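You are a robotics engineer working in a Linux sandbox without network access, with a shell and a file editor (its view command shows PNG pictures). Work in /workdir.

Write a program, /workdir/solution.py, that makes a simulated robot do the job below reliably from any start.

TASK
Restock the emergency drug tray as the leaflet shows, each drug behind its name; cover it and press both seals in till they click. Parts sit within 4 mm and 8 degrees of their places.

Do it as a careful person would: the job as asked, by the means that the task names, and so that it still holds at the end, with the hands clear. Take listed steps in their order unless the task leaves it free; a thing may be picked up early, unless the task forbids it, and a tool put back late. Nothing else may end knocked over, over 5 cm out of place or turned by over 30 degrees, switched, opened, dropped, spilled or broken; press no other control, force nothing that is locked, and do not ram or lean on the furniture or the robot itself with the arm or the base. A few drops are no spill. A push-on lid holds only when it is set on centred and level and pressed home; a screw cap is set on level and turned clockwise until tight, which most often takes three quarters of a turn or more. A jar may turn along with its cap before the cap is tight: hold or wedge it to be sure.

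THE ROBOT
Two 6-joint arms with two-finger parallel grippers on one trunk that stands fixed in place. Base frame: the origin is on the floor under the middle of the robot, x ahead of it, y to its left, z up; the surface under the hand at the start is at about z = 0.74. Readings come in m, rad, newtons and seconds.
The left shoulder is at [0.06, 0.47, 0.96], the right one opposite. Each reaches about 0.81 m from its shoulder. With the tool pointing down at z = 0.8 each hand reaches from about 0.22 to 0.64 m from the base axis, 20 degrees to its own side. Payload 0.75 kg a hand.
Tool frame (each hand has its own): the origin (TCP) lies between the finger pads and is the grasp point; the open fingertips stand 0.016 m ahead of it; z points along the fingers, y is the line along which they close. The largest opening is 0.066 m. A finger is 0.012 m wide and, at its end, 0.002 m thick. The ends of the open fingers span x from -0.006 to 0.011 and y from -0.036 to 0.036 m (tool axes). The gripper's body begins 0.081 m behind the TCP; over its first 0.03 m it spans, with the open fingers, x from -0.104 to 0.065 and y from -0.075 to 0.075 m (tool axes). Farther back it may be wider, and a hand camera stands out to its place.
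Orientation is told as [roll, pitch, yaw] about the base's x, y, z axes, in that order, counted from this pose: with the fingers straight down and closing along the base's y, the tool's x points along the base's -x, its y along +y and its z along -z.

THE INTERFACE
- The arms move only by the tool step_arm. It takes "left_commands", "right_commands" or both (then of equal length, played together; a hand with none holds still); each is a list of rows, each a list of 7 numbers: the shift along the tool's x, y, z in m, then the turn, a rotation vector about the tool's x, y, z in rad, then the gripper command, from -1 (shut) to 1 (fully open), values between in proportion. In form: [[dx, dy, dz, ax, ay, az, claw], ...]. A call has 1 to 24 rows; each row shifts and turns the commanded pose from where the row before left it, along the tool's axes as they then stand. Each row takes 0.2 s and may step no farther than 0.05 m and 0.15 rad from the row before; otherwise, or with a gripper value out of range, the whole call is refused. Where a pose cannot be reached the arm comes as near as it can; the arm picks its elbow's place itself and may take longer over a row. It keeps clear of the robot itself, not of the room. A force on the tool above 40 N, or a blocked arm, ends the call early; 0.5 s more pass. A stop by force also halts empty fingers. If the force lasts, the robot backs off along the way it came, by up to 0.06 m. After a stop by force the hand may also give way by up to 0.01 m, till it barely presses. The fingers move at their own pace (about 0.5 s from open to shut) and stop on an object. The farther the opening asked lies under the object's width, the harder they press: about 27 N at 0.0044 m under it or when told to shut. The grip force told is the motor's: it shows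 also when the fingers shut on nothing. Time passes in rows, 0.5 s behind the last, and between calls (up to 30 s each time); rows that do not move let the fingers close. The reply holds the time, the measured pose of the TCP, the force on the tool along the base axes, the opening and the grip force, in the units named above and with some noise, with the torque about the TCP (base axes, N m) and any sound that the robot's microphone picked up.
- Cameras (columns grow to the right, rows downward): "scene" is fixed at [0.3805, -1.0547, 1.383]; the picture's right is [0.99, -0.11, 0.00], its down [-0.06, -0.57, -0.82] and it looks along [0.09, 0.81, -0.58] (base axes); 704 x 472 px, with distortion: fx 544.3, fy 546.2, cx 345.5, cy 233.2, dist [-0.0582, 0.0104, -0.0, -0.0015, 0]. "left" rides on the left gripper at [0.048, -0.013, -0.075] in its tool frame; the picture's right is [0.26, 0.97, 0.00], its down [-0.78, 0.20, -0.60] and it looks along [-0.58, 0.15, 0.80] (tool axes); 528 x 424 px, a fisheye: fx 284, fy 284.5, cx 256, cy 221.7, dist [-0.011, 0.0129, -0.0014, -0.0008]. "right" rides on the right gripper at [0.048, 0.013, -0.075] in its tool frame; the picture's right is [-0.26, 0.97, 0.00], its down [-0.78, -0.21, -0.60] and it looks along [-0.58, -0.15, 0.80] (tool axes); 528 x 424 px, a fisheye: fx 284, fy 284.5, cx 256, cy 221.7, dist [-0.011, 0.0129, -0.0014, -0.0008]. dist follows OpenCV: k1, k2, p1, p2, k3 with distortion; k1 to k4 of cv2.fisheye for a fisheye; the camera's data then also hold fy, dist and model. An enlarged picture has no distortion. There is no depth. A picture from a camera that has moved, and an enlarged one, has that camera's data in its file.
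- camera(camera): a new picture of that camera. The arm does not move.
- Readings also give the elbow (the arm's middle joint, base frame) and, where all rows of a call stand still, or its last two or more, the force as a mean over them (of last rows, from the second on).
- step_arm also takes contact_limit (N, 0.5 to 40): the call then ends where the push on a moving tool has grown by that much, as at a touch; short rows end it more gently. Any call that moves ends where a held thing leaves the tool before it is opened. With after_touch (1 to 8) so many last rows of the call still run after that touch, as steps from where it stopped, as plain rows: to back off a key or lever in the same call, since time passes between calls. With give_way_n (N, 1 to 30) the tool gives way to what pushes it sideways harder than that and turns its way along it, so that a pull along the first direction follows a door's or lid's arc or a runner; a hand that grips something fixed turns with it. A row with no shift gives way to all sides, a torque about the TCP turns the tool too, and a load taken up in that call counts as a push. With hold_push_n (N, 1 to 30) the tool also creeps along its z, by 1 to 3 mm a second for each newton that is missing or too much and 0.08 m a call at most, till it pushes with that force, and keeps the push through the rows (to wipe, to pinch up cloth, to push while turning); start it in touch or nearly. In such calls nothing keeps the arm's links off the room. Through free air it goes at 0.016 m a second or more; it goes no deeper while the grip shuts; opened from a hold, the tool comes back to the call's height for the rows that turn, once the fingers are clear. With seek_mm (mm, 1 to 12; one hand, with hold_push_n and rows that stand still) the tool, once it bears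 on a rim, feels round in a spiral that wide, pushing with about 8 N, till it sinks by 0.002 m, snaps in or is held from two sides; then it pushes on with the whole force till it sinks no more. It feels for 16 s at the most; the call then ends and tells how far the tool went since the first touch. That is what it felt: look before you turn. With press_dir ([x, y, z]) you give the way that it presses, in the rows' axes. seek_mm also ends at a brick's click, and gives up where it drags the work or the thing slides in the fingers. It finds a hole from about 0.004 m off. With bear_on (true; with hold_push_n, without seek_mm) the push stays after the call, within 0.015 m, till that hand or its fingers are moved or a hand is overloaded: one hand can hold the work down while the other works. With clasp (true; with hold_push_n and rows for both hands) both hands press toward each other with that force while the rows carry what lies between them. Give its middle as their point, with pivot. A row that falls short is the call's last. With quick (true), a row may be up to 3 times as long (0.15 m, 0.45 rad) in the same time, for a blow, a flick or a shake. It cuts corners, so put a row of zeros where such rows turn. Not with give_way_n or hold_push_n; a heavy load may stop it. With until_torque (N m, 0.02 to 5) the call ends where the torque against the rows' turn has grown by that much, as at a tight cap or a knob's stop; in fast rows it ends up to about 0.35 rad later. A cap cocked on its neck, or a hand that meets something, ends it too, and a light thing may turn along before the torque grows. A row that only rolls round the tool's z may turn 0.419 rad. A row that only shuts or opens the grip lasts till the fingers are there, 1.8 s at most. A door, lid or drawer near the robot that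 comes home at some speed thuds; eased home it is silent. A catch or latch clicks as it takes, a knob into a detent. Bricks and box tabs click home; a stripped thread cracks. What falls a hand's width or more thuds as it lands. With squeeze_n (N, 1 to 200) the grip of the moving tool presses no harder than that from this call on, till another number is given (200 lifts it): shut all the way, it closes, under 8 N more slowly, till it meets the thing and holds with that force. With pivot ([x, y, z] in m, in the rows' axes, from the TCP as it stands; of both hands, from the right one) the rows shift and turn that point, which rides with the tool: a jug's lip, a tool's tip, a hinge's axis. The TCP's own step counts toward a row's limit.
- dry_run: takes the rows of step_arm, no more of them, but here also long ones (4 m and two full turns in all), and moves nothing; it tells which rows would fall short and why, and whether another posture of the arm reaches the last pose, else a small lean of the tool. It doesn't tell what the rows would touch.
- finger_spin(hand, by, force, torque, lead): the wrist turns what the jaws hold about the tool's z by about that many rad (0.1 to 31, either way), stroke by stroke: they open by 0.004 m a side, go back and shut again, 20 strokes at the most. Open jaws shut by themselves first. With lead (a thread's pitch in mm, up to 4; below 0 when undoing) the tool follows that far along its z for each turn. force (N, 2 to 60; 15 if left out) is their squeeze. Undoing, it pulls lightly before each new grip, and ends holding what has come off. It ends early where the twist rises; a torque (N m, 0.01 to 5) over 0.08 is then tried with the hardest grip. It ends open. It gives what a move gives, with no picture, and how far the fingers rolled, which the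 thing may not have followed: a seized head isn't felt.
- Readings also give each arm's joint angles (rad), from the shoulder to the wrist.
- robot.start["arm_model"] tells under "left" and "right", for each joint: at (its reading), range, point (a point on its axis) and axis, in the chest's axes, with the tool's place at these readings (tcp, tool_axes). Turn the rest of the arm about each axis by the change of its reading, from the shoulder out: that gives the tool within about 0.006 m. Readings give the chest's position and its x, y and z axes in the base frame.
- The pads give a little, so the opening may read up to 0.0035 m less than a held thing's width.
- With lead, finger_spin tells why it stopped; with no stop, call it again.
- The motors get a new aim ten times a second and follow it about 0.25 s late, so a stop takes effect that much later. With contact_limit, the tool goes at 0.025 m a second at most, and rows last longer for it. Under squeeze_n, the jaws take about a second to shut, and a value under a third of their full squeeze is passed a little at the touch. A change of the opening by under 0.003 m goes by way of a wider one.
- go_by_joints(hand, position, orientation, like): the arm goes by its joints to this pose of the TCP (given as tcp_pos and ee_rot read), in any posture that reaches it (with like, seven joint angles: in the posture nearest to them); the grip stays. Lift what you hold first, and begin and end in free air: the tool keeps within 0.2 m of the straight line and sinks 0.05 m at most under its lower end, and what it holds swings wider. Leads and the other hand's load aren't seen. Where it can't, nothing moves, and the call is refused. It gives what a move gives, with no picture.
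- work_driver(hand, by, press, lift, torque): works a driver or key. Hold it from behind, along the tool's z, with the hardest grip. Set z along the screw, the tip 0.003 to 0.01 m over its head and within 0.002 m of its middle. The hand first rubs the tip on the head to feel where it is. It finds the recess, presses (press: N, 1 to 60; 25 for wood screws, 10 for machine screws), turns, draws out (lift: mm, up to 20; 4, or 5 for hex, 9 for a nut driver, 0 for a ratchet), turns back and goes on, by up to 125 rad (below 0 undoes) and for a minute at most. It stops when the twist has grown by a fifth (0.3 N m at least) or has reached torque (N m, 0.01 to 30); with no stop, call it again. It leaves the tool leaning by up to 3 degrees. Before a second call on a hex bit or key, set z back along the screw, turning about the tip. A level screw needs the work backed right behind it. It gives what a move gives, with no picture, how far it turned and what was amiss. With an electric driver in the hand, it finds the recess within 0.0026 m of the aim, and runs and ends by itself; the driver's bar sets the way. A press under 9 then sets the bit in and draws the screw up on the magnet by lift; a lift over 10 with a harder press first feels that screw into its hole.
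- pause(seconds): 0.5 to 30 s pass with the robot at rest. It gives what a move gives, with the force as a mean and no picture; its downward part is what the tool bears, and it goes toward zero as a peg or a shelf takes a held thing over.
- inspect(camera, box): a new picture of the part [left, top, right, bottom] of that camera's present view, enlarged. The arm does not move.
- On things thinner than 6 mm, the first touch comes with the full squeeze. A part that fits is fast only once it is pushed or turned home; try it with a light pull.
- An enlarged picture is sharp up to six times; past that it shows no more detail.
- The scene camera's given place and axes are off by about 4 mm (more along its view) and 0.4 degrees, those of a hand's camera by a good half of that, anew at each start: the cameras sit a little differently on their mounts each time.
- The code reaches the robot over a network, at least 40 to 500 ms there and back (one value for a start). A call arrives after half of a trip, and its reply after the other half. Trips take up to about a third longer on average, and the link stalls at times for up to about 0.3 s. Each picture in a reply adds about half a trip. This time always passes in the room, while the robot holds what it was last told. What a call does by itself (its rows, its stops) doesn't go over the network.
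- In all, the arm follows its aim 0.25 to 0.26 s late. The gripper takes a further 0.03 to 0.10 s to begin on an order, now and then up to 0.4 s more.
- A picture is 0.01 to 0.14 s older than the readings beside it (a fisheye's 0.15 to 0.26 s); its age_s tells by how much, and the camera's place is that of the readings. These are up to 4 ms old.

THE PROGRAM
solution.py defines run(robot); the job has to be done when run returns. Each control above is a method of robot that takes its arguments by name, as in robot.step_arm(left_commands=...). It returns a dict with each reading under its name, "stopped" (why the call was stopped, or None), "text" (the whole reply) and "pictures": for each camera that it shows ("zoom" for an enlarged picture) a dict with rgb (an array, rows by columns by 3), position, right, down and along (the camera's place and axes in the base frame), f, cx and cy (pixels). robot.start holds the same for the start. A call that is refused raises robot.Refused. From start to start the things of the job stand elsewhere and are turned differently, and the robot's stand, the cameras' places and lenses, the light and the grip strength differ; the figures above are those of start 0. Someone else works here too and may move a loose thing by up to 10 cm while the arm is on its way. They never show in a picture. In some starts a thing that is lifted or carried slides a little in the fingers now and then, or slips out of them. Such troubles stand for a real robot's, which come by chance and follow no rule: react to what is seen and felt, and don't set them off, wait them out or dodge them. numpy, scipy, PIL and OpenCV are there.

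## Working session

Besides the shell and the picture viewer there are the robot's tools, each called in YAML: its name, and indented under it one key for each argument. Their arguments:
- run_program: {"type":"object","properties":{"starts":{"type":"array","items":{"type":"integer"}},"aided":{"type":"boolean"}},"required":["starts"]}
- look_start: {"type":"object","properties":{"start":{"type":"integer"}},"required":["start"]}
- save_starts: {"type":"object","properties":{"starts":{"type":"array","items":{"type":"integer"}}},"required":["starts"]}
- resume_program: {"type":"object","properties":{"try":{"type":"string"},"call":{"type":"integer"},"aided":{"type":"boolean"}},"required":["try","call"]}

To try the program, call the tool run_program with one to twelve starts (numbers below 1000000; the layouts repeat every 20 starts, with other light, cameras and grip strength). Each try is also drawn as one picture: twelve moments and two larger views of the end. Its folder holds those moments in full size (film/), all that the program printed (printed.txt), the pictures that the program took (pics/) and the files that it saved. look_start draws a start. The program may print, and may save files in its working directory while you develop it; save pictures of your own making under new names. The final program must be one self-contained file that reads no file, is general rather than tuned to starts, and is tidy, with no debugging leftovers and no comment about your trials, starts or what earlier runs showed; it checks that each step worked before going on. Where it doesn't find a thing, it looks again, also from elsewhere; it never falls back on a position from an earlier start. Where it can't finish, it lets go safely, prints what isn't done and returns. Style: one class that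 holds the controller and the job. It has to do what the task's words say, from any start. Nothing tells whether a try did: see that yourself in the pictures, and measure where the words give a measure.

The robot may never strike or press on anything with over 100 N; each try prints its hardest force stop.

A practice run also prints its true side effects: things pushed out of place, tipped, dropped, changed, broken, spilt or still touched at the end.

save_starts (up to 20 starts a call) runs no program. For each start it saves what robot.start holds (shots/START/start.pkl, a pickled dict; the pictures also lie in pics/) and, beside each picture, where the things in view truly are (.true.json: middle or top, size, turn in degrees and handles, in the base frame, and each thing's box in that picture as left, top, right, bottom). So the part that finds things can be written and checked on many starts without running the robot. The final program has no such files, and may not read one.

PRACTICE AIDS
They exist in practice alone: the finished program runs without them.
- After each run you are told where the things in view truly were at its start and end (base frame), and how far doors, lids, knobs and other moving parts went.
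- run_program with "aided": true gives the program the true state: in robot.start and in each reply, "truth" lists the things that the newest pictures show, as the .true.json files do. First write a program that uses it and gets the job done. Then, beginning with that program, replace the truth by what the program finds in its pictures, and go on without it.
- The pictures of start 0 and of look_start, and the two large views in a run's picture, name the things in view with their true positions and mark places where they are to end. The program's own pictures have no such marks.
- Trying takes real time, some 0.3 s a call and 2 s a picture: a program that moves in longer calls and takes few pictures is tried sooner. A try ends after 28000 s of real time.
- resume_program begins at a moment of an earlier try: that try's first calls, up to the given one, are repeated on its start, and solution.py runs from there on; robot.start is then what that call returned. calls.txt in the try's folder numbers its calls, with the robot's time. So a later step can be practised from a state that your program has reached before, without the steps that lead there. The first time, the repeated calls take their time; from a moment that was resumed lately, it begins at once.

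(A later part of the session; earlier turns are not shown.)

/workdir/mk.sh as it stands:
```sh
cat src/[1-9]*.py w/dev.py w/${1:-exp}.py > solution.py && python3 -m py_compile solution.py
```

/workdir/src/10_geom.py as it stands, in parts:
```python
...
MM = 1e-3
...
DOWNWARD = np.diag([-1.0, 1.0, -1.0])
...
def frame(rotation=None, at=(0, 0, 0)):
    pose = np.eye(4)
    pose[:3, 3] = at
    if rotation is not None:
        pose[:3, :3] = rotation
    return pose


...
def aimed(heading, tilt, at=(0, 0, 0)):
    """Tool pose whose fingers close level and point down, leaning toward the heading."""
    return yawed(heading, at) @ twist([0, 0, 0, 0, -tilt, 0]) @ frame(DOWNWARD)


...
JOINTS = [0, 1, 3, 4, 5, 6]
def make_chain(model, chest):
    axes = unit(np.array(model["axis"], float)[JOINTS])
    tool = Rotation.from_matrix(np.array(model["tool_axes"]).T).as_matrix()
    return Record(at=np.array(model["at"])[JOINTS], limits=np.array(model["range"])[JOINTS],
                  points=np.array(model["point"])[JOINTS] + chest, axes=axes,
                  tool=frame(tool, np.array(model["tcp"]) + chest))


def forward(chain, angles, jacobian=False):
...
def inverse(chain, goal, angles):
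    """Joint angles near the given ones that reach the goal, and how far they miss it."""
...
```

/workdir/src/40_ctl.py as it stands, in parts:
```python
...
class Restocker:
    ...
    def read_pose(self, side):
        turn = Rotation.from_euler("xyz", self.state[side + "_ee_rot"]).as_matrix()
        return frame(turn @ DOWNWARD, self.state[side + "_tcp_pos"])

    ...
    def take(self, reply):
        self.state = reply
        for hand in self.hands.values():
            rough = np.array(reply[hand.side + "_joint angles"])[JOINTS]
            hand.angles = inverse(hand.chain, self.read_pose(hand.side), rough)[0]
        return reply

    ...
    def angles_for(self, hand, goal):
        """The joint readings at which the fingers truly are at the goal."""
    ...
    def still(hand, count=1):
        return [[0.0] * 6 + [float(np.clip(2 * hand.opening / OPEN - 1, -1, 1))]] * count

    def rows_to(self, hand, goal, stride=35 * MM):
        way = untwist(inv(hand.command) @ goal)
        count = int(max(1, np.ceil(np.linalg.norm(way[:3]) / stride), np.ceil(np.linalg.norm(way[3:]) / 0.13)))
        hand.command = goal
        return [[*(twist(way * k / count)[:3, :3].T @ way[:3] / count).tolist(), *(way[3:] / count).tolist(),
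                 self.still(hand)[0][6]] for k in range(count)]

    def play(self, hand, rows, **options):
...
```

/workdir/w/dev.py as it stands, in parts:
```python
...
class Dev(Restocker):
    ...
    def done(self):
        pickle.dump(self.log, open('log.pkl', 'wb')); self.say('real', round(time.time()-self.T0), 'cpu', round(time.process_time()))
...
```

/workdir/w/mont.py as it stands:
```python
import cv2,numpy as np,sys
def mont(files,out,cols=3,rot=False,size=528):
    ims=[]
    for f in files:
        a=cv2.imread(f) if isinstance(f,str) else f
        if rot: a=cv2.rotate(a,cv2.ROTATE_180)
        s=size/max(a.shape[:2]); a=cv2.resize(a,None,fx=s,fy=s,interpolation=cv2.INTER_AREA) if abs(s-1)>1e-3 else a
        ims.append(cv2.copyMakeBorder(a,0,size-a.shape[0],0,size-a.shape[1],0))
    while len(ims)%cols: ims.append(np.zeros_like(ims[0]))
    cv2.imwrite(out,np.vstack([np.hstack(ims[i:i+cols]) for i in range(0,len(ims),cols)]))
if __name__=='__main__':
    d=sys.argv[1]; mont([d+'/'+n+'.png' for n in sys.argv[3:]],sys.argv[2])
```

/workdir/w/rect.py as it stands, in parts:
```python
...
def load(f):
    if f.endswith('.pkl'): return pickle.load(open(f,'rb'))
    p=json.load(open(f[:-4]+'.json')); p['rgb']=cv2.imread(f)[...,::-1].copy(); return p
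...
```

```bash
cd /workdir && cat runs/008_start0/printed.txt | head -90 | cut -c1-260
```

```text
[  0 t0 v1] sight right 861 0.91 res 0.0
[  3 t6 v2] sight right 928 0.97 res 0.5
[  5 t9 v3] sight right 916 0.95 res 0.8
[  7 t12 v4] sight right 922 0.96 res 0.8
[  9 t14 v5] sight right 873 0.97 res 0.9
[ 12 t21 v6] sight left 917 0.94 res 0.9
[ 14 t24 v7] sight left 919 0.94 res 0.9
[ 16 t27 v8] sight left 687 0.88 res 0.9
[ 18 t30 v9] sight left 790 0.88 res 1.1
[ 18 t30 v9] left [ 0.96  0.3  -0.27 -2.91  1.64 -1.58] [ 0.4 -2.6 -0.2] [ 0.08 -0.11  0.06] [0.4 1.1 0.2] [-0.1  -0.04  0.  ] seat [1.6 0.3 2. ] [-0.1  0.2 -0. ]
[ 18 t30 v9] right [ 2.52  0.3  -0.01 -7.23  0.52 -2.23] [-0.4  2.6 -0.1] [-0.49 -0.47 -0.06] [-0.1  0.1  0.6] [ 0.06 -0.09 -0.01] seat [ 2.1 -1.6 -0.6] [0.1 0.3 0.3]
[ 18 t30 v9] tray [ 499.2 -253.9  774. ] -97.8
[ 41 t70 v20] survey gluc[497, 53, 746] magn[569, 53, 745] nalo[433, 29, 744] amio[433, 138, 745] lido[322, 83, 745] adre[322, 29, 744] adre[433, 83, 745] adre[377, -25, 745] atro[378, 136, 744] atro[322, 137, 745] atro[436, -25, 742] seal[564, -22, 769] seal[
[ 50 t85 v21]   home [ 3.5 -0.9  3.1] [-1.7 -0.4 -4.8] [-2.1 -0.5 -6.5] [-1.4  2.9  2.8] [ 0.9 -1.   0.6] [ 0.9 -0.7  1.4]
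[ 51 t86 v21] seize right glucose [497.1  53.  745.7] tilt 0.53 head 0.87 gap 40.8 moved [-0.6 -0.5 -0.8]
[ 55 t91 v22]   tray 118 1.0 [-0.7 -0.4  0.4] [0.  0.  0.1]
[ 57 t94 v23]   load 1 122 0.92 [-0.  -0.6  0. ] [-0.1  0.3  0. ]
[ 57 t94 v23]   tray 115 1.0 [ 0.1 -0.3 -0.3] [-0.   0.  -0.1]
[ 63 t102 v23]   home [0.1 2.  0.3] [-0.1  0.1 -0.7] [-1.4 -1.  -0.8] [-1.4 -0.6  0.1] [1.6 0.1 0.4] [2.2 0.6 1.8]
[ 64 t103 v23]   glide [-0.8  0.4 -0.5] F [1.3, -0.2, 1.9]
[ 65 t104 v23]   glide [1.1 1.6 6.9] F [-3.7, -3.1, 10.9]
[ 65 t104 v23] inserted 21.1 head 0.74
[ 76 t123 v24]   home [ 1.  -1.6  1.8] [-1.1 -0.1 -2.4] [ 1.  -1.1  1.4] [-0.8  0.8 -1.1] [-0.4 -0.1  1. ]
[ 77 t124 v24] seize left glucose [497.1 127.5 745.4] tilt 0.3 head -0.52 gap 41.2 moved [-0.2  0.3 -0.5]
[ 82 t132 v25]   load 1 119 0.94 [ 0.4  0.7 -0.9] [ 0.1 -0.1  0. ]
[ 95 t153 v26]   home [2.1 3.4 3.5] [-1.5  0.1 -0.5] [-2.  -2.4 -3. ] [2.4 2.5 2. ] [ 0.2 -1.1  1.2] [-0.  -0.2 -0.2]
[ 96 t155 v26] seize right glucose [304.2 -90.4 739.6] tilt 0.3 head 0.53 gap 40.8 moved [ 0.7 -0.4 -0.4]
[100 t160 v27]   tray 279 1.0 [0.  0.3 0.2] [ 0.1  0.1 -0. ]
[102 t162 v28]   load 1 123 0.97 [-0.2 -0.4 -0.4] [-0.2  0.3 -0. ]
[102 t162 v28]   tray 203 1.0 [ 0.2 -0.1 -0.2] [-0.  0.  0.]
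[108 t171 v28]   home [1.2 0.6 0.4] [ 0.5  1.3 -0.7] [-2.4 -0.4 -4. ] [2.5 2.5 4.5] [-1.5 -0.3 -0.4] [-1.  -0.5 -0.4]
[109 t172 v28]   glide [-1.2 -0.3  0.6] F [-5.3, -1.1, 1.6]
[110 t173 v28]   glide [1.4 0.3 7. ] F [-4.7, -3.1, 12.2]
[110 t173 v28] inserted 21.0 head 0.57
[118 t186 v29]   home [ 2.6 -0.8  0.7] [-0.1 -0.  -1.6]
[119 t188 v29] seize left calcium [566.5 125.2 745.7] tilt 0.37 head 0.09 gap 36.8 moved [-0.6  0.1 -1.2]
[124 t195 v30]   load 1 56 0.95 [ 0.3  1.  -0. ] [ 0.8 -0.4 -0.4]
[138 t216 v31]   home [3.6 1.8 1.3] [1.4 0.3 0.4] [-0.2 -0.9 -0. ] [-1.2 -0.4  0.2] [-2.7  0.8  1.1] [ 0.6 -0.7 -1. ]
[139 t218 v31] seize right calcium [306.  -88.5 740.5] tilt 0.23 head -0.35 gap 37.1 moved [ 0.2 -0.1 -0.3]
[143 t224 v32]   tray 296 1.0 [ 0.4  0.5 -0. ] [ 0.1 -0.  -0. ]
[145 t226 v33]   load 1 57 0.89 [-0.7 -0.7 -0.5] [-1.1  0.5  0.2]
[145 t226 v33]   tray 208 1.0 [-0.4  0.1 -0.2] [-0.  -0.1 -0. ]
[151 t235 v33]   home [1.7 1.5 1. ] [ 0.   0.7 -0.1] [-1.3 -0.2  0.6] [-0.1 -0.3 -2.2] [-1.   0.5  1.8] [ 0.5  1.3 -1.5]
[152 t236 v33]   glide [-2.2  0.5 -0.5] F [-2.4, -1.7, 0.8]
[153 t237 v33]   glide [0.4 1.5 7.7] F [-4.7, -2.3, 11.5]
[153 t237 v33] inserted 20.3 head -0.14
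[165 t257 v34]   home [ 0.5  1.3 -1.7] [1.3 0.1 0.8] [-1.7 -2.5 -1.1] [1.  2.2 0.2] [-2.2 -0.5 -3. ] [ 1.8 -1.2  4.4]
[166 t258 v34] seize left magnesium [566.7  51.4 746.1] tilt 0.54 head -0.07 gap 36.9 moved [-0.5 -0.  -0.9]
[171 t266 v35]   load 1 71 0.91 [ 0.1  1.3 -0.2] [ 0.9 -0.1 -0.3]
[185 t287 v36]   home [1.1 1.9 1.2] [0.3 0.9 1.6] [-0.4 -1.  -2.8] [-0.7 -2.3 -1.1] [0.9 0.5 1.7] [1.6 0.7 1.6]
[186 t289 v36] seize right magnesium [309.  -88.4 740.5] tilt 0.23 head -0.17 gap 36.8 moved [-0.5 -0.6 -0.7]
[190 t295 v37]   tray 131 1.0 [0.3 0.1 0.1] [-0.1 -0.1 -0. ]
[192 t297 v38]   load 1 72 0.97 [-0.4 -1.  -0.6] [-1.   0.2  0.2]
[192 t297 v38]   tray 104 1.0 [ 0.1 -0.2 -0.1] [ 0. -0.  0.]
[198 t306 v38]   home [-0.1  0.8  1.1] [-3.2 -0.8 -2.2] [2.4 0.9 1.8] [-1.9  0.6 -0.4] [1.6 1.8 0.9] [ 0.7 -0.7  1.3]
[199 t307 v38]   glide [3.  0.5 5.6] F [-1.7, -1.0, 9.1]
[202 t310 v39]   tray 137 1.0 [-0.   0.2  0.3] [-0.1 -0.1 -0. ]
[204 t312 v40]   load 1 75 0.99 [-0.1  0.1  0. ] [0.1 0.1 0.1]
[204 t312 v40]   tray 107 0.99 [ 0.3 -1.1 -1.8] [-0.1 -0.1  0. ]
[210 t321 v40]   home [1.6 1.8 0.5] [-1.4  0.7  0.3] [-0.8 -0.5  0.4] [ 0.9 -0.1 -0.6] [-0.3 -0.3 -0. ] [-0.3 -0.2  1.4]
[211 t322 v40]   glide [-1.   0.2 -1.2] F [-1.8, -0.9, 1.8]
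[212 t323 v40]   glide [2.3 2.  9.1] F [-4.7, -1.6, 14.3]
[212 t323 v40] inserted 18.9 head -0.14
[223 t340 v41]   home [-0.9  1.9 -1.4] [ 0.6 -2.   0.2] [ 0.7 -1.5  1.6] [ 1.5 -0.2  0.7] [-0.5 -3.4 -6.4] [1.7 1.4 1.3]
[224 t341 v41] seize right naloxone [432.4  29.2 746.2] tilt 0.38 head 0.17 gap 22.1 moved [-0.6 -0.4 -1.2]
[228 t346 v42]   tray 383 1.0 [-0.9  0.6 -0.1] [-0.1  0.  -0. ]
[230 t348 v43]   load 1 74 0.87 [-0.2 -0.5 -0.2] [ 0.5  0.3 -0. ]
[230 t348 v43]   tray 249 0.99 [-0.2 -0.1 -0.2] [-0.   0.   0.1]
[236 t357 v43]   home [0.8 2.2 2.5] [0.3 0.6 0.1] [ 0.8  0.1 -0.6] [-0.5 -1.   0.7] [ 0.4 -0.6  0.5] [ 0.  -0.3 -1.2]
[237 t358 v43]   glide [-0.3  0.3  1.1] F [1.0, 0.8, 2.9]
[238 t359 v43]   glide [0.2 1.4 5.7] F [-3.0, -1.5, 11.8]
[238 t359 v43] inserted 20.3 head 0.04
[249 t377 v44]   home [ 3.2 -1.3 -1.1] [ 1.  -0.6 -0.2] [0.4 1.4 3. ] [-0.2 -0.  -3.1] [-1.8 -1.  -3.3] [0.3 0.9 1. ]
[250 t378 v44] seize right naloxone [374.3  79.8 747.1] tilt 0.38 head 1.4 gap 22.7 moved [ 0.1 -0.2 -0.2]
[254 t383 v45]   tray 290 0.99 [0.3 0.1 0.1] [-0.   0.1 -0. ]
[256 t386 v46]   load 1 73 0.85 [-0.5 -0.2 -1. ] [0.3 2.  0. ]
[256 t386 v46]   tray 239 1.0 [-0.3 -0.6 -0.5] [-0.1  0.1  0.1]
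[262 t396 v46]   home [ 0.1 -1.8 -0.1] [-1.9  0.2 -0.6] [1.5 1.1 1.7] [-1.5  0.6 -1.7] [0.6 0.6 0.4] [-0.5  0.3  1.1]
[263 t397 v46]   glide [1.  0.4 0.5] F [0.5, 0.6, 2.5]
[264 t398 v46]   glide [1.5 0.5 7.2] F [-4.3, -2.1, 13.8]
[264 t398 v46] inserted 20.4 head 0.74
[268 t402 v47] real 595 cpu 37
```

View /workdir/runs/008_start0/film.png

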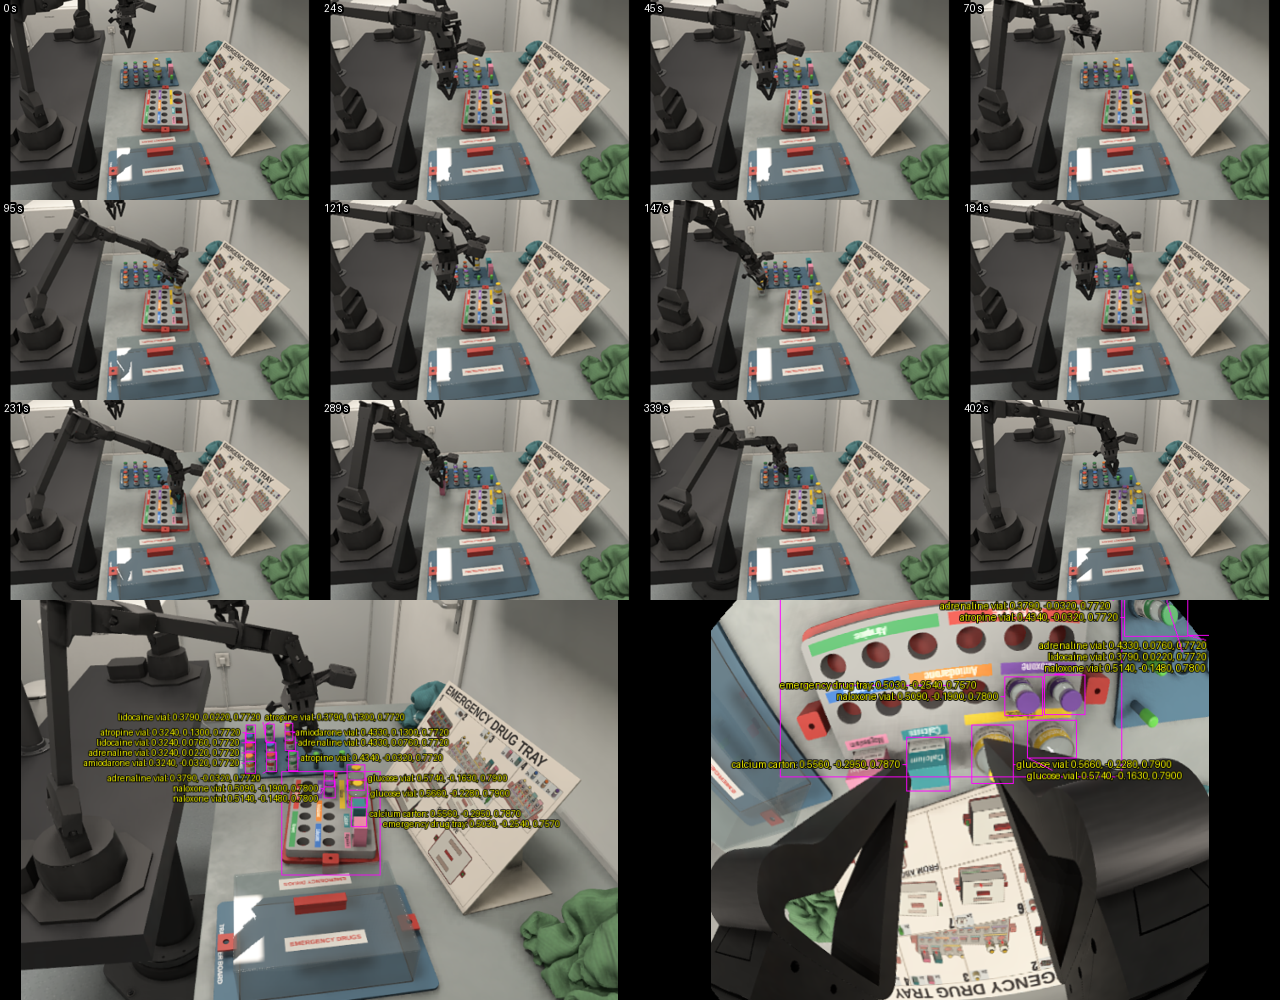

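```bash
cd /workdir && grep survey runs/008_start0/printed.txt; cat > w/a7.py <<'E'
exec(open('w/lib.py').read())
np.set_printoptions(precision=1)
L=pickle.load(open('runs/008_start0/log.pkl','rb')); st=pickle.load(open('shots/0/start.pkl','rb'))
ch=make_chain(st['arm_model']['right'],np.array(st['chest position']))
for a,b in ((56,65),(101,110),(191,199),(255,264)):
    q0=None
    for l in L:
        if a<=l['call']<=b:
            h=l['right']; c=inverse(ch,h['cmd'],h['q'])[0]; q0=h['q'] if q0 is None else q0
            print(l['call'],'q',(h['q']-q0)*1e3,'cmd',(c-q0)*1e3,'lag',(c-h['q'])*1e3,'raw',(np.array(l['right_joint angles'])[JOINTS]-h['q'])*1e3)
    print(h['lag']*1e3)
E
python3 w/a7.py
```

```text
[ 41 t70 v20] survey gluc[497, 53, 746] magn[569, 53, 745] nalo[433, 29, 744] amio[433, 138, 745] lido[322, 83, 745] adre[322, 29, 744] adre[433, 83, 745] adre[377, -25, 745] atro[378, 136, 744] atro[322, 137, 745] atro[436, -25, 742] seal[564, -22, 769] seal[496, -22, 768] gluc[500, 130, 744] calc[568, 126, 746] nalo[378, 83, 745] amio[322, -26, 746] lido[378, 29, 745]
56 q [0. 0. 0. 0. 0. 0.] cmd [ -2.2   7.5   5.8   4.4 -15.1 -10.3] lag [ -2.2   7.5   5.8   4.4 -15.1 -10.3] raw [ 0.5 -0.4 -0.4  2.6 -1.  -3.4]
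58 q [ -0.8   9.5  -0.8   9.  -14.3 -12.9] cmd [  2.1  14.    5.3  -1.3 -21.9  -6.1] lag [  2.9   4.5   6.1 -10.4  -7.6   6.7] raw [ 1.3 -0.8  0.4  0.6 -0.7  1.5]
59 q [-0.6 11.1 -3.6 -7.7 -7.8  7.5] cmd [  1.4  12.3   8.3 -11.5 -21.9   4.8] lag [  2.    1.1  11.8  -3.8 -14.1  -2.7] raw [ 1.1 -0.5  1.2  1.3 -2.1  0.2]
60 q [ -1.8   2.1  17.3   4.2 -27.1  -8.3] cmd [  0.4   8.8  14.1  -4.9 -28.5  -4.6] lag [ 2.2  6.7 -3.2 -9.1 -1.3  3.6] raw [ 0.3 -0.5  1.3  1.4 -1.8 -0.1]
61 q [-2.5  5.8  3.6  1.7 -8.2 -5.2] cmd [  0.7  14.5  -1.  -10.2 -15.6   1.8] lag [  3.2   8.6  -4.6 -11.9  -7.4   7. ] raw [ 1.  -0.2 -0.  -3.1  0.2  3.9]
62 q [ -1.9  10.1  -3.1  -4.7 -13.9   3.6] cmd [  1.6  16.4  -2.4 -13.  -21.8   5.1] lag [ 3.6  6.3  0.7 -8.3 -7.8  1.5] raw [ 0.4  0.6  0.7  0.3 -1.  -1. ]
63 q [-1.5  9.9 -8.3 -8.2 -9.2  7.9] cmd [  2.   14.    2.9  -9.4 -22.2  -0.4] lag [  3.6   4.1  11.2  -1.3 -13.   -8.3] raw [ 2.   0.7  0.9 -1.2 -2.8  2.7]
64 q [  0.1  21.5  11.5   8.6 -38.1 -16.9] cmd [  2.2  26.9  17.6   5.4 -46.  -19.3] lag [ 2.1  5.4  6.1 -3.2 -7.9 -2.4] raw [ 0.4  1.2 -0.9  2.1  0.1 -1.5]
65 q [ -1.6  50.3  17.8  41.7 -80.7 -53.1] cmd [  2.7  67.9  24.6  27.6 -92.5 -44.4] lag [  4.3  17.7   6.8 -14.1 -11.8   8.7] raw [ 0.1  0.4 -0.1 -1.1  0.7  0.7]
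[[ -0.5 -15.7  -8.9  -6.2  -7.6  -4.2]
 [  3.7   6.3   3.1  -0.2   1.   10.6]]
101 q [0. 0. 0. 0. 0. 0.] cmd [  7.4   7.6   1.4 -11.9  -9.2   9.3] lag [  7.4   7.6   1.4 -11.9  -9.2   9.3] raw [ 1.5 -0.1  1.8 -0.  -1.7  2.1]
103 q [  1.7   5.6  -0.2 -10.6 -11.2   9.6] cmd [  8.9  11.7   2.8 -18.4 -15.7  12.8] lag [ 7.1  6.1  2.9 -7.8 -4.5  3.3] raw [ 0.7  0.3 -2.  -2.4  1.5  1.5]
104 q [  6.2  10.1  -6.1 -19.5  -4.4  14.6] cmd [ 11.4  11.7   2.8 -27.1 -10.7  20.2] lag [ 5.1  1.7  8.8 -7.6 -6.3  5.6] raw [ 0.3 -0.2  0.9  1.5 -0.3 -0.5]
105 q [  6.8   8.    9.1 -23.4 -13.2  25.3] cmd [  9.4   7.3   8.7 -26.8 -12.6  22.5] lag [ 2.6 -0.7 -0.5 -3.4  0.6 -2.9] raw [ 1.7 -0.1 -1.3 -1.6  1.5  0.8]
106 q [  7.1   3.5 -11.5 -22.   -0.7  17.7] cmd [  6.8   4.9  -0.6 -22.6  -5.6  14.1] lag [-0.3  1.4 10.9 -0.6 -4.9 -3.6] raw [-0.6  1.3  0.4  1.  -0.9  0.4]
107 q [  5.    4.1   3.7 -19.7  -5.3  15.4] cmd [  4.    7.   10.8 -19.9 -11.2  13.2] lag [-1.1  2.9  7.2 -0.2 -5.9 -2.1] raw [-0.6  0.8 -0.8 -0.3  0.6  0.7]
108 q [  3.2   4.    4.1 -16.1  -7.1  11.7] cmd [  3.2   8.6   7.  -19.4 -12.1  14.8] lag [-0.1  4.6  2.8 -3.3 -5.   3. ] raw [-0.8  0.9 -1.3  0.1  0.4  0.4]
109 q [  4.   19.6   1.8 -15.8 -14.8  13. ] cmd [  4.4  24.2   8.5 -21.1 -31.1  18. ] lag [  0.4   4.6   6.8  -5.3 -16.3   5. ] raw [ 0.5  0.3  1.1 -0.2 -0.9 -0.9]
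110 q [  4.3  48.3   9.3 -14.9 -60.5  10.1] cmd [  4.9  62.6  19.9 -17.1 -80.7  12.8] lag [  0.6  14.3  10.6  -2.1 -20.1   2.8] raw [ 0.2 -0.4 -1.4  0.9 -0.2  1. ]
[[  2.1 -16.4 -10.5  -3.5  -9.4  -4.1]
 [  4.7   6.    2.9   0.8   1.9   5.4]]
191 q [0. 0. 0. 0. 0. 0.] cmd [ 4.  11.1 -2.  -8.9  1.4  2.1] lag [ 4.  11.1 -2.  -8.9  1.4  2.1] raw [-0.1 -1.5  0.8 -0.4 -1.3  0.4]
193 q [  5.4  -3.1   7.1 -22.5 -12.2  21.2] cmd [  8.5   7.9  12.6 -28.  -21.3  23. ] lag [ 3.1 11.   5.6 -5.5 -9.   1.8] raw [ 0.5 -0.4  0.8  1.1 -1.1  0.2]
194 q [  5.6  -3.5  19.9 -27.9 -19.5  19.5] cmd [  8.5   9.2  14.7 -32.8 -25.1  24.7] lag [ 2.9 12.8 -5.3 -4.9 -5.6  5.1] raw [ 0.3  0.1 -0.1 -0.5  0.2 -0.1]
195 q [  5.3  -1.9   3.5 -25.7 -16.9  25.4] cmd [  8.3  11.1   3.9 -32.2 -21.6  28. ] lag [ 3.  13.   0.4 -6.5 -4.7  2.5] raw [ 1.6  0.5  0.4 -0.7  1.6  3. ]
196 q [  6.9  -3.1  12.3 -25.3 -13.8  20.9] cmd [  8.5  11.2   9.5 -33.8 -20.7  25.3] lag [ 1.6 14.3 -2.8 -8.5 -7.   4.5] raw [ 0.  -0.3  0.5  0.9 -1.5 -1.4]
197 q [  6.4  -1.9   6.6 -23.  -19.9  15.8] cmd [  7.   12.6   6.3 -35.9 -23.   27.3] lag [  0.6  14.5  -0.3 -12.8  -3.   11.5] raw [ 0.5  0.5 -0.8 -1.4  0.6  1.6]
198 q [  6.6  -0.6   2.1 -34.4  -6.8  33.6] cmd [  6.   12.8   8.8 -40.1 -19.1  34.3] lag [ -0.5  13.4   6.7  -5.7 -12.3   0.7] raw [ 0.3  1.2  0.7 -1.   0.4 -0.1]
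199 q [  6.6   6.8   6.8 -33.8 -29.7  34.1] cmd [  5.1  26.9  22.3 -35.6 -49.7  27.3] lag [ -1.6  20.1  15.4  -1.8 -20.   -6.7] raw [ 0.2  0.7  1.  -1.6 -1.6 -0.6]
[[  0.2 -12.7 -11.2  -0.7  -5.2  -8.3]
 [  3.1   9.6   3.5   1.7   6.    0.2]]
255 q [0. 0. 0. 0. 0. 0.] cmd [-0.9  8.3  2.3  1.7  1.6 -0.8] lag [-0.9  8.3  2.3  1.7  1.6 -0.8] raw [ 1.2  0.9 -1.9  0.5  1.6  1.1]
257 q [  0.6  18.8 -35.6 -29.1  54.   37. ] cmd [  3.7  27.5 -34.5 -21.6  52.8  24.8] lag [  3.1   8.6   1.    7.5  -1.2 -12.2] raw [ 0.6  0.  -1.3  1.6 -0.3 -0.9]
258 q [  5.   16.3 -28.2 -23.7  46.2  28.1] cmd [  6.4  28.5 -36.3 -19.3  51.3  18.2] lag [ 1.5 12.2 -8.1  4.4  5.2 -9.9] raw [-0.8  0.5 -1.7  0.2  0.4 -1. ]
259 q [  3.8  18.8 -40.9 -26.7  51.8  25.7] cmd [  4.7  32.1 -45.4 -22.4  57.7  20.6] lag [ 1.  13.2 -4.4  4.4  5.9 -5.1] raw [ 0.4  0.  -1.  -2.8 -0.2  3.4]
260 q [  4.3  24.1 -39.9 -22.6  58.2  24.5] cmd [  4.3  33.1 -41.6 -22.4  58.4  25.4] lag [-0.1  9.  -1.7  0.2  0.1  0.9] raw [-0.1  0.7 -1.9 -0.9  0.4  1.7]
261 q [  4.8  17.8 -33.4 -29.3  43.6  35.1] cmd [  3.2  28.9 -39.1 -26.6  52.7  31.4] lag [-1.6 11.1 -5.7  2.7  9.1 -3.7] raw [-0.6  1.1  0.5 -1.3 -0.   1. ]
262 q [  2.8  20.  -43.  -23.5  63.6  24.6] cmd [  1.7  30.9 -43.  -24.1  61.6  26.8] lag [-1.1 11.   0.  -0.6 -2.   2.2] raw [ 0.4  1.9 -1.9 -2.1  1.   4.5]
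263 q [  2.7  39.6 -42.2 -22.7  41.3  24.3] cmd [  2.4  46.9 -32.7 -23.7  30.   28.3] lag [ -0.3   7.4   9.5  -1.  -11.3   4. ] raw [ 0.4 -0.7  0.3 -2.8 -1.7  2.8]
264 q [  2.8  64.9 -26.  -12.9  -9.9  15.3] cmd [  3.   89.8 -24.6 -13.4 -20.4  16.1] lag [  0.2  24.9   1.4  -0.5 -10.5   0.8] raw [ 0.4  1.   0.2  1.3  0.5 -1.2]
[[  0.1 -22.1 -11.5   2.6   0.2  -5.7]
 [  0.4   7.6   2.7   5.2  -0.3  -2.2]]
```

```bash
cd /workdir && cat > w/a8.py <<'E'
exec(open('w/lib.py').read())
np.set_printoptions(precision=1,formatter={'float':lambda x:f'{x:6.1f}'})
L=pickle.load(open('runs/006_start0/log.pkl','rb')); st=pickle.load(open('shots/0/start.pkl','rb'))
ch=make_chain(st['arm_model']['right'],np.array(st['chest position']))
R=[l for l in L if l['tag']=='ramp']; q0=R[0]['right']['q']; p=q0
for l in R[8:58]:
    h=l['right']; P,J=forward(ch,h['q'],True); C=forward(ch,h['cmd'])
    tau=J.T@np.r_[l['right_contact_force'],l['right_wrist_torque']]
    print('dq',(h['q']-p)*1e3,'lag',(h['cmd']-h['q'])*1e3,'tau',tau); p=h['q']
E
python3 w/a8.py
```

```text
dq [  14.8   -1.2  -20.2   16.1   15.3   14.7] lag [   4.3    5.3   -8.9    2.1    1.5   -0.7] tau [  -0.2    0.7    2.0   -0.2    1.1   -0.1]
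dq [   2.1    1.1   -2.2   -0.2    2.8    3.5] lag [   4.2    6.7   -9.1    4.3    0.7   -2.2] tau [  -0.5    0.6    2.2   -0.3    1.2   -0.1]
dq [  -0.1    1.9   -3.1    7.2    6.0   -0.2] lag [   6.3    7.3   -8.6   -0.9   -3.3   -0.0] tau [   0.2    0.8    2.8   -0.1    1.5   -0.0]
dq [   3.1    2.1   -4.7   -0.6    2.5    1.6] lag [   5.2    7.7   -6.3    1.7   -3.9    0.4] tau [  -0.2    0.3    2.1   -0.2    1.2   -0.1]
dq [   4.5    1.3   -1.9   -1.1    1.2    5.3] lag [   2.7    8.9   -6.9    4.7   -3.1   -2.9] tau [   0.4    0.6    2.6   -0.0    1.5   -0.1]
dq [  -0.0    4.7   -5.2    5.9    5.6    0.8] lag [   4.7    6.7   -4.2    0.8   -6.8   -1.7] tau [   0.3    0.7    2.6    0.0    1.4    0.0]
dq [   0.5    1.2    0.7    1.0   -0.1   -0.0] lag [   6.2    8.0   -7.5    1.9   -4.6    0.3] tau [  -0.3    0.7    2.7   -0.3    1.5   -0.1]
dq [   0.9    1.9   -3.3   -1.4   -0.5    1.6] lag [   3.3    3.6   -1.7    1.2   -6.1   -3.4] tau [   0.2    0.8    3.0   -0.1    1.6   -0.0]
dq [   0.2    0.4   -1.1   -0.1    0.6    0.4] lag [   1.1    0.7    1.9   -0.6   -8.7   -5.7] tau [   0.2    0.2    2.0   -0.0    1.2    0.0]
dq [  -1.2    0.6   -0.4    2.3   -3.5   -5.2] lag [   0.3   -2.4    4.7   -4.9   -7.3   -2.6] tau [  -0.0   -0.1   -0.0    0.1    0.1    0.1]
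dq [   0.5   -0.1    0.3   -2.1   -1.0   -3.2] lag [  -2.3   -4.7    6.9   -4.8   -8.3   -1.4] tau [  -0.2   -0.1   -1.0    0.1   -0.6    0.1]
dq [   0.2   -0.0    0.9   -1.4   -3.7    0.6] lag [  -4.4   -7.2    8.5   -5.4   -6.6   -4.0] tau [  -0.5   -0.5   -1.7   -0.0   -0.9    0.1]
dq [  -0.9   -0.3    0.8    0.3   -0.5   -1.1] lag [  -5.6   -9.4   10.2   -7.7   -8.1   -4.9] tau [   0.3   -0.1   -1.8    0.2   -1.1    0.1]
dq [  -3.1    0.0    4.0   -2.8   -1.4   -3.0] lag [  -4.5  -11.9    8.6   -7.0   -8.8   -3.8] tau [   0.0   -0.1   -2.2    0.2   -1.3    0.1]
dq [  -2.9   -0.6    5.2   -6.6   -7.1   -2.0] lag [  -3.6  -13.8    5.9   -2.3   -3.7   -3.8] tau [  -0.2   -0.0   -2.3    0.1   -1.4    0.1]
dq [  -1.0    0.5    0.3    0.1   -0.8   -0.1] lag [  -4.6  -16.8    8.1   -4.4   -4.9   -5.7] tau [   0.2    0.3   -2.1    0.2   -1.4    0.1]
dq [  -1.9   -0.9    0.9   -2.0    0.8   -0.4] lag [  -4.6  -18.4    9.7   -4.4   -7.7   -7.2] tau [   0.3    1.1   -1.6    0.2   -1.4    0.1]
dq [  -1.9   -2.1    2.3   -3.9   -0.3   -4.1] lag [  -4.8  -18.8    9.9   -2.5   -9.4   -5.1] tau [  -0.2    0.6   -2.0    0.0   -1.4    0.0]
dq [  -1.1   -3.7    6.7   -1.1   -7.5   -3.1] lag [  -5.7  -17.6    5.7   -3.4   -3.9   -4.0] tau [  -0.3    0.3   -2.1    0.1   -1.4    0.1]
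dq [  -3.8   -0.9    1.2   -2.3   -1.3   -2.3] lag [  -4.0  -19.2    7.0   -3.1   -4.6   -3.7] tau [   0.3    0.4   -2.0    0.1   -1.4    0.0]
dq [  -6.2   -6.2    3.4    3.1   -2.0  -10.8] lag [   0.3  -15.5    6.1   -8.3   -4.5    5.1] tau [  -0.4    0.2   -2.2   -0.1   -1.4    0.0]
dq [  -0.4   -0.3    0.5    0.2   -0.2   -0.5] lag [  -1.4  -17.7    8.1  -10.4   -6.3    3.6] tau [   0.1    0.6   -2.1    0.1   -1.5    0.1]
dq [   0.5   -2.8    0.5  -12.0    0.4    4.6] lag [  -3.8  -17.4   10.1   -0.4   -8.7   -3.1] tau [   0.3    0.9   -1.5    0.2   -1.3    0.1]
dq [  -2.3   -0.3    0.0    0.1    0.2   -0.3] lag [  -3.6  -19.7   12.6   -2.5  -10.9   -4.8] tau [   0.1    0.4   -1.8    0.1   -1.3    0.0]
dq [  -2.8   -3.8    7.1    2.8   -8.3   -8.4] lag [  -2.8  -18.4    8.0   -7.3   -4.6    1.6] tau [   0.5    0.5   -2.2    0.2   -1.5    0.0]
dq [  -1.2   -0.3    0.5    0.5   -0.2   -1.5] lag [  -3.6  -20.5    9.9   -9.7   -6.4    1.1] tau [   0.1    0.4   -1.9    0.1   -1.3    0.1]
dq [  -1.0   -2.5    0.3  -10.2   -1.0    0.9] lag [  -4.6  -20.6   12.1   -1.5   -7.5   -1.8] tau [  -0.0    0.2   -2.0    0.1   -1.4    0.0]
dq [  -2.7   -1.3    1.0    0.2    0.3   -0.8] lag [  -3.9  -21.8   13.7   -3.8   -9.8   -2.9] tau [   0.3    0.6   -1.6    0.2   -1.2    0.1]
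dq [  -2.1   -3.5    5.3   -0.6   -6.3   -4.2] lag [  -3.8  -20.7   10.9   -5.2   -5.5   -0.7] tau [   0.1    0.4   -2.2    0.1   -1.4    0.0]
dq [  -2.5   -1.9    3.3    0.2   -3.1   -2.9] lag [  -3.3  -21.3   10.1   -7.4   -4.4    0.2] tau [  -0.1    0.2   -2.3    0.0   -1.5    0.0]
dq [  -1.2   -2.3    0.6   -7.9    3.1   -0.3] lag [  -4.1  -21.5   12.0   -1.5   -9.6   -1.5] tau [   0.2    1.0   -1.4    0.1   -1.2    0.0]
dq [  -0.1   -0.2    0.7   -0.7   -0.6    2.3] lag [  -2.0  -18.9    8.8    1.2   -7.0   -1.8] tau [  -0.2    1.1   -1.3   -0.0   -1.1   -0.0]
dq [   0.3   -0.7    1.0    1.9   -1.0    0.9] lag [  -0.3  -15.6    5.3    1.3   -4.0   -0.7] tau [  -0.1    1.0   -1.6   -0.1   -1.2   -0.0]
dq [  -0.0    0.0   -0.0    0.0    0.0   -0.0] lag [   1.7  -13.1    2.8    3.3   -2.0    1.3] tau [   0.2    0.2   -2.0    0.1   -1.2   -0.0]
dq [   0.1   -0.3    0.6   10.9    3.9   -2.1] lag [   3.6  -10.4   -0.2   -5.6   -3.9    5.5] tau [   0.0    0.6   -0.1    0.0   -0.3    0.0]
dq [   0.2   -0.0   -0.4   -0.1    0.4    0.3] lag [   5.4   -7.9   -2.4   -3.5   -2.3    7.2] tau [  -0.0    0.7    0.1    0.0   -0.2    0.0]
dq [   0.2   -0.0   -0.4   -0.1    0.4    0.3] lag [   7.3   -5.4   -4.5   -1.4   -0.6    8.9] tau [  -0.7    0.3   -0.5   -0.2   -0.4   -0.1]
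dq [   0.4   -1.0    1.4    9.0   -0.0   -0.9] lag [   8.8   -1.9   -8.5   -8.4    1.4   11.8] tau [  -0.6    0.5    1.1   -0.2    0.5   -0.0]
dq [   3.2   -0.2    0.0    0.9   -0.2    0.5] lag [   7.6    0.8  -11.0   -7.3    3.6   13.3] tau [  -0.2    0.7    1.5   -0.2    0.7   -0.1]
dq [   3.3    1.5   -7.8    0.7    9.4    5.5] lag [   6.3    1.8   -5.7   -6.0   -3.8    9.8] tau [  -0.4    0.4    1.9   -0.2    1.0   -0.1]
dq [   1.7   -0.8   -0.5   -1.0   -1.1    4.0] lag [   6.6    5.1   -7.6   -3.0   -0.7    7.8] tau [  -0.4    0.1    1.7   -0.2    1.0   -0.0]
dq [   3.1    1.0   -2.0    0.7    2.3    3.8] lag [   5.5    6.5   -8.1   -1.6   -1.0    6.0] tau [  -0.4    0.8    2.5   -0.2    1.4   -0.1]
dq [   3.8    1.1   -3.2   -0.9    1.5    6.4] lag [   3.7    8.0   -7.4    1.3   -0.5    1.6] tau [  -0.2    0.7    2.6   -0.2    1.4   -0.1]
dq [  -0.1    7.0  -12.0    5.9   11.3    1.0] lag [   5.8    3.5    2.1   -2.6   -9.8    2.7] tau [   0.2    0.1    2.0   -0.0    1.2   -0.0]
dq [   0.1    1.0   -1.2   -0.1    0.3    0.2] lag [   7.7    5.0    0.9   -0.5   -8.1    4.5] tau [   0.2    0.5    1.7   -0.0    1.0   -0.0]
dq [   4.0    0.7   -0.8   -0.7   -0.0    2.4] lag [   5.7    6.8   -0.9    2.1   -6.0    4.1] tau [  -0.1   -0.3    1.1   -0.1    0.8   -0.1]
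dq [  -1.0    3.6    2.2    7.9   -0.7   -2.0] lag [   8.7    5.8   -5.6   -3.8   -3.3    8.1] tau [  -0.0    0.8    2.5   -0.2    1.3   -0.1]
dq [   3.0    1.9   -2.9   -0.4    0.9    1.3] lag [   7.7    6.3   -5.2   -1.3   -2.2    8.7] tau [   0.1    0.7    2.6   -0.1    1.4   -0.1]
dq [   4.8    0.7   -1.7    1.8    1.8    3.7] lag [   4.9    8.1   -6.0   -1.2   -2.1    7.1] tau [   0.0    0.2    2.1   -0.1    1.3   -0.1]
dq [   0.9    3.6   -2.0    4.7    3.9    1.4] lag [   6.0    7.0   -6.6   -3.9   -4.0    7.6] tau [  -0.4    0.3    2.0   -0.3    1.2   -0.1]
```

```bash
cd /workdir && cat > w/exp2.py <<'E'
def run(robot):
    np.set_printoptions(formatter={'float':lambda x:f'{x:5.1f}'})
    d = Dev(robot); R = d.right; G = aimed(0.5, 0.27, [0.47, -0.2, 0.87]); q0 = d.angles_for(R, G)
    def rep(tag, C=G):
        P = d.read_pose('right'); e = Rotation.from_matrix(P[:3, :3] @ C[:3, :3].T).as_rotvec()
        print(tag, 'pos', (P-C)[:3, 3]*1e3, 'rot', e*1e3, 'q', (R.angles-inverse(R.chain, C, q0)[0])*1e3, 't', d.state['t'])
    d.play(R, d.rows_to(R, G)); rep('first')
    up = frame(at=[0.008, 0.008, 0.025]) @ G
    for k in range(5): d.play(R, d.rows_to(R, up) + d.still(R) + d.rows_to(R, G)); rep('A 1row')
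    for k in range(5): d.play(R, d.rows_to(R, up) + d.still(R) + d.rows_to(R, G, 0.006)); rep('B 5row')
    for k in range(4): d.play(R, d.rows_to(R, up) + d.still(R) + d.rows_to(R, G) + d.still(R, 4)); rep('C still')
    d.take(robot.pause(seconds=2)); rep('pause')
    for k in range(4):
        d.play(R, d.rows_to(R, up))
        try: d.take(robot.go_by_joints(hand='right', position=G[:3, 3].tolist(), orientation=Rotation.from_matrix(G[:3, :3] @ DOWNWARD).as_euler('xyz').tolist())); R.command = G; rep('J')
        except robot.Refused as e: print(e); break
    C = G
    for name, step, n in (('z', [0, 0, -1], 10), ('x', [0.6, 0, 0], 14), ('y', [0, -0.6, 0], 14)):
        for k in range(n):
            C = frame(at=np.array(step)*MM) @ C; d.play(R, d.rows_to(R, C)); rep(name, C)
    d.done()
E
sh mk.sh exp2
```

```text
(no output)
```

run_program:
  starts: [0]

```text
start 0: the program ran to its end; ended at 65 s after 62 calls; force stops 0; side effects: none; picture: runs/009_start0/film.png
truly, at the start (base frame, m): emergency drug tray middle [0.503, -0.254, 0.757], turned -98.0 degrees; adrenaline vial middle [0.383, -0.026, 0.772], turned -115.0 degrees; adrenaline vial middle [0.328, 0.028, 0.772], turned -78.0 degrees; adrenaline vial middle [0.438, 0.082, 0.772], turned -91.0 degrees; atropine vial middle [0.383, 0.136, 0.772], turned -104.0 degrees; atropine vial middle [0.438, -0.026, 0.772], turned -67.0 degrees; atropine vial middle [0.328, 0.136, 0.772], turned -80.0 degrees; naloxone vial middle [0.383, 0.082, 0.772], turned -93.0 degrees; naloxone vial middle [0.438, 0.028, 0.772], turned -106.0 degrees; amiodarone vial middle [0.328, -0.026, 0.772], turned -69.0 degrees; amiodarone vial middle [0.438, 0.136, 0.772], turned -82.0 degrees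; lidocaine vial middle [0.328, 0.082, 0.772], turned -95.0 degrees; lidocaine vial middle [0.383, 0.028, 0.772], turned -108.0 degrees; glucose vial middle [0.503, 0.127, 0.782], turned -98.0 degrees; calcium carton middle [0.573, 0.125, 0.779], turned -85.0 degrees; glucose vial middle [0.503, 0.052, 0.782], turned -78.0 degrees
truly, at the end (base frame, m): emergency drug tray middle [0.503, -0.254, 0.757], turned -98.0 degrees; adrenaline vial middle [0.383, -0.026, 0.772], turned -115.0 degrees; adrenaline vial middle [0.328, 0.028, 0.772], turned -78.0 degrees; adrenaline vial middle [0.438, 0.082, 0.772], turned -91.0 degrees; atropine vial middle [0.383, 0.136, 0.772], turned -104.0 degrees; atropine vial middle [0.438, -0.026, 0.772], turned -67.0 degrees; atropine vial middle [0.328, 0.136, 0.772], turned -80.0 degrees; naloxone vial middle [0.383, 0.082, 0.772], turned -93.0 degrees; amiodarone vial middle [0.328, -0.026, 0.772], turned -69.0 degrees; amiodarone vial middle [0.438, 0.136, 0.772], turned -82.0 degrees; lidocaine vial middle [0.328, 0.082, 0.772], turned -95.0 degrees; lidocaine vial middle [0.383, 0.028, 0.772], turned -108.0 degrees; glucose vial middle [0.503, 0.127, 0.782], turned -98.0 degrees; calcium carton middle [0.573, 0.125, 0.779], turned -85.0 degrees; glucose vial middle [0.503, 0.052, 0.782], turned -78.0 degrees; magnesium carton middle [0.573, 0.051, 0.779], turned -94.0 degrees
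 q [  5.4   4.7  11.9   1.0  -1.6   2.0] t 45.5
x pos [ -5.2  -1.4  -7.5] rot [ -9.1  16.7   2.0] q [  3.0   7.0  13.4   2.0  -1.5  -0.0] t 46.3
x pos [ -5.8  -1.4  -7.6] rot [ -9.1  16.7   2.0] q [  3.7   5.8  15.9   1.6  -2.7   1.0] t 47.1
x pos [ -6.8  -1.6  -8.4] rot [-10.6  19.3   1.0] q [  4.6   5.9  18.2   1.3  -2.2   3.1] t 47.9
x pos [ -6.4  -2.2  -9.2] rot [-12.3  18.4   2.5] q [  3.6   7.3  18.9  -0.6  -4.1   1.6] t 48.6
x pos [ -6.8  -2.1  -8.5] rot [-13.2  20.1   2.5] q [  4.2   6.2  17.6  -0.4   0.2   2.0] t 49.4
x pos [ -7.3  -2.1  -8.7] rot [-13.2  20.1   2.5] q [  4.9   5.4  19.9  -0.7  -1.1   2.9] t 50.2
x pos [ -7.7  -2.2  -8.6] rot [-13.2  20.1   3.5] q [  5.1   4.1  21.7  -0.5  -1.7   1.9] t 51.0
x pos [ -7.4  -1.7  -8.7] rot [-13.2  20.1   3.5] q [  5.6   5.7  19.3  -0.7  -0.8   2.6] t 51.8
x pos [ -7.6  -1.9  -8.6] rot [-13.2  20.1   3.5] q [  5.5   4.7  20.5  -0.7  -1.1   2.4] t 52.5
x pos [ -6.9  -2.2  -8.5] rot [-12.3  18.4   3.5] q [  4.1   4.8  20.4  -0.5  -3.1   1.0] t 53.4
x pos [ -7.3  -2.2  -8.5] rot [-12.3  18.4   3.5] q [  4.6   3.8  22.0  -0.7  -3.8   1.6] t 54.1
y pos [ -7.2  -1.5  -8.4] rot [-12.3  18.4   3.5] q [  5.8   5.0  19.7  -1.1  -2.5   3.0] t 55.0
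y pos [ -7.1  -1.0  -8.8] rot [-13.2  20.1   3.5] q [  6.5   7.6  16.4  -1.1   0.2   3.7] t 55.7
y pos [ -6.8  -0.8  -8.8] rot [-12.3  18.4   3.5] q [  6.6   7.7  16.6  -1.5  -2.1   4.0] t 56.5
y pos [ -6.6  -0.4  -8.8] rot [-12.3  18.4   3.5] q [  7.1   8.8  14.7  -1.6  -1.3   4.7] t 57.3
y pos [ -5.9  -0.6  -8.6] rot [-12.3  18.4   3.5] q [  5.9   9.8  12.2  -1.2   0.1   3.1] t 58.1
y pos [ -5.9  -0.1  -8.6] rot [-13.2  20.1   2.5] q [  6.8  11.5   8.9  -1.6   3.8   5.3] t 58.9
y pos [ -5.7   0.1  -8.7] rot [-13.2  20.1   3.5] q [  6.9  12.4   7.7  -1.3   4.0   4.1] t 59.6
y pos [ -4.2  -1.1  -8.8] rot [-12.3  18.4   2.5] q [  2.9  13.4   6.8  -0.6   1.9   0.7] t 60.4
y pos [ -4.2  -0.7  -8.8] rot [-12.3  18.4   2.5] q [  3.7  14.0   5.8  -0.9   2.3   1.6] t 61.2
y pos [ -4.3  -0.2  -9.0] rot [-12.3  18.4   2.5] q [  4.8  14.9   5.1  -1.3   2.2   3.0] t 62.0
y pos [ -4.4   0.3  -9.0] rot [-12.3  18.4   2.5] q [  5.8  15.4   4.2  -1.7   2.6   4.3] t 62.8
y pos [ -4.7   0.5  -9.6] rot [-12.3  18.4   2.5] q [  6.6  16.0   5.5  -2.0   0.7   5.3] t 63.5
y pos [ -5.2  -0.4 -10.9] rot [-13.7  21.0   2.5] q [  5.4  17.1   8.1  -1.4  -0.1   3.8] t 64.3
y pos [ -5.0  -1.3 -11.1] rot [-14.7  22.7   2.5] q [  3.4  17.5   7.9  -0.5   1.7   1.2] t 65.1
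[ 62 t65 v0] real 77 cpu 2
```

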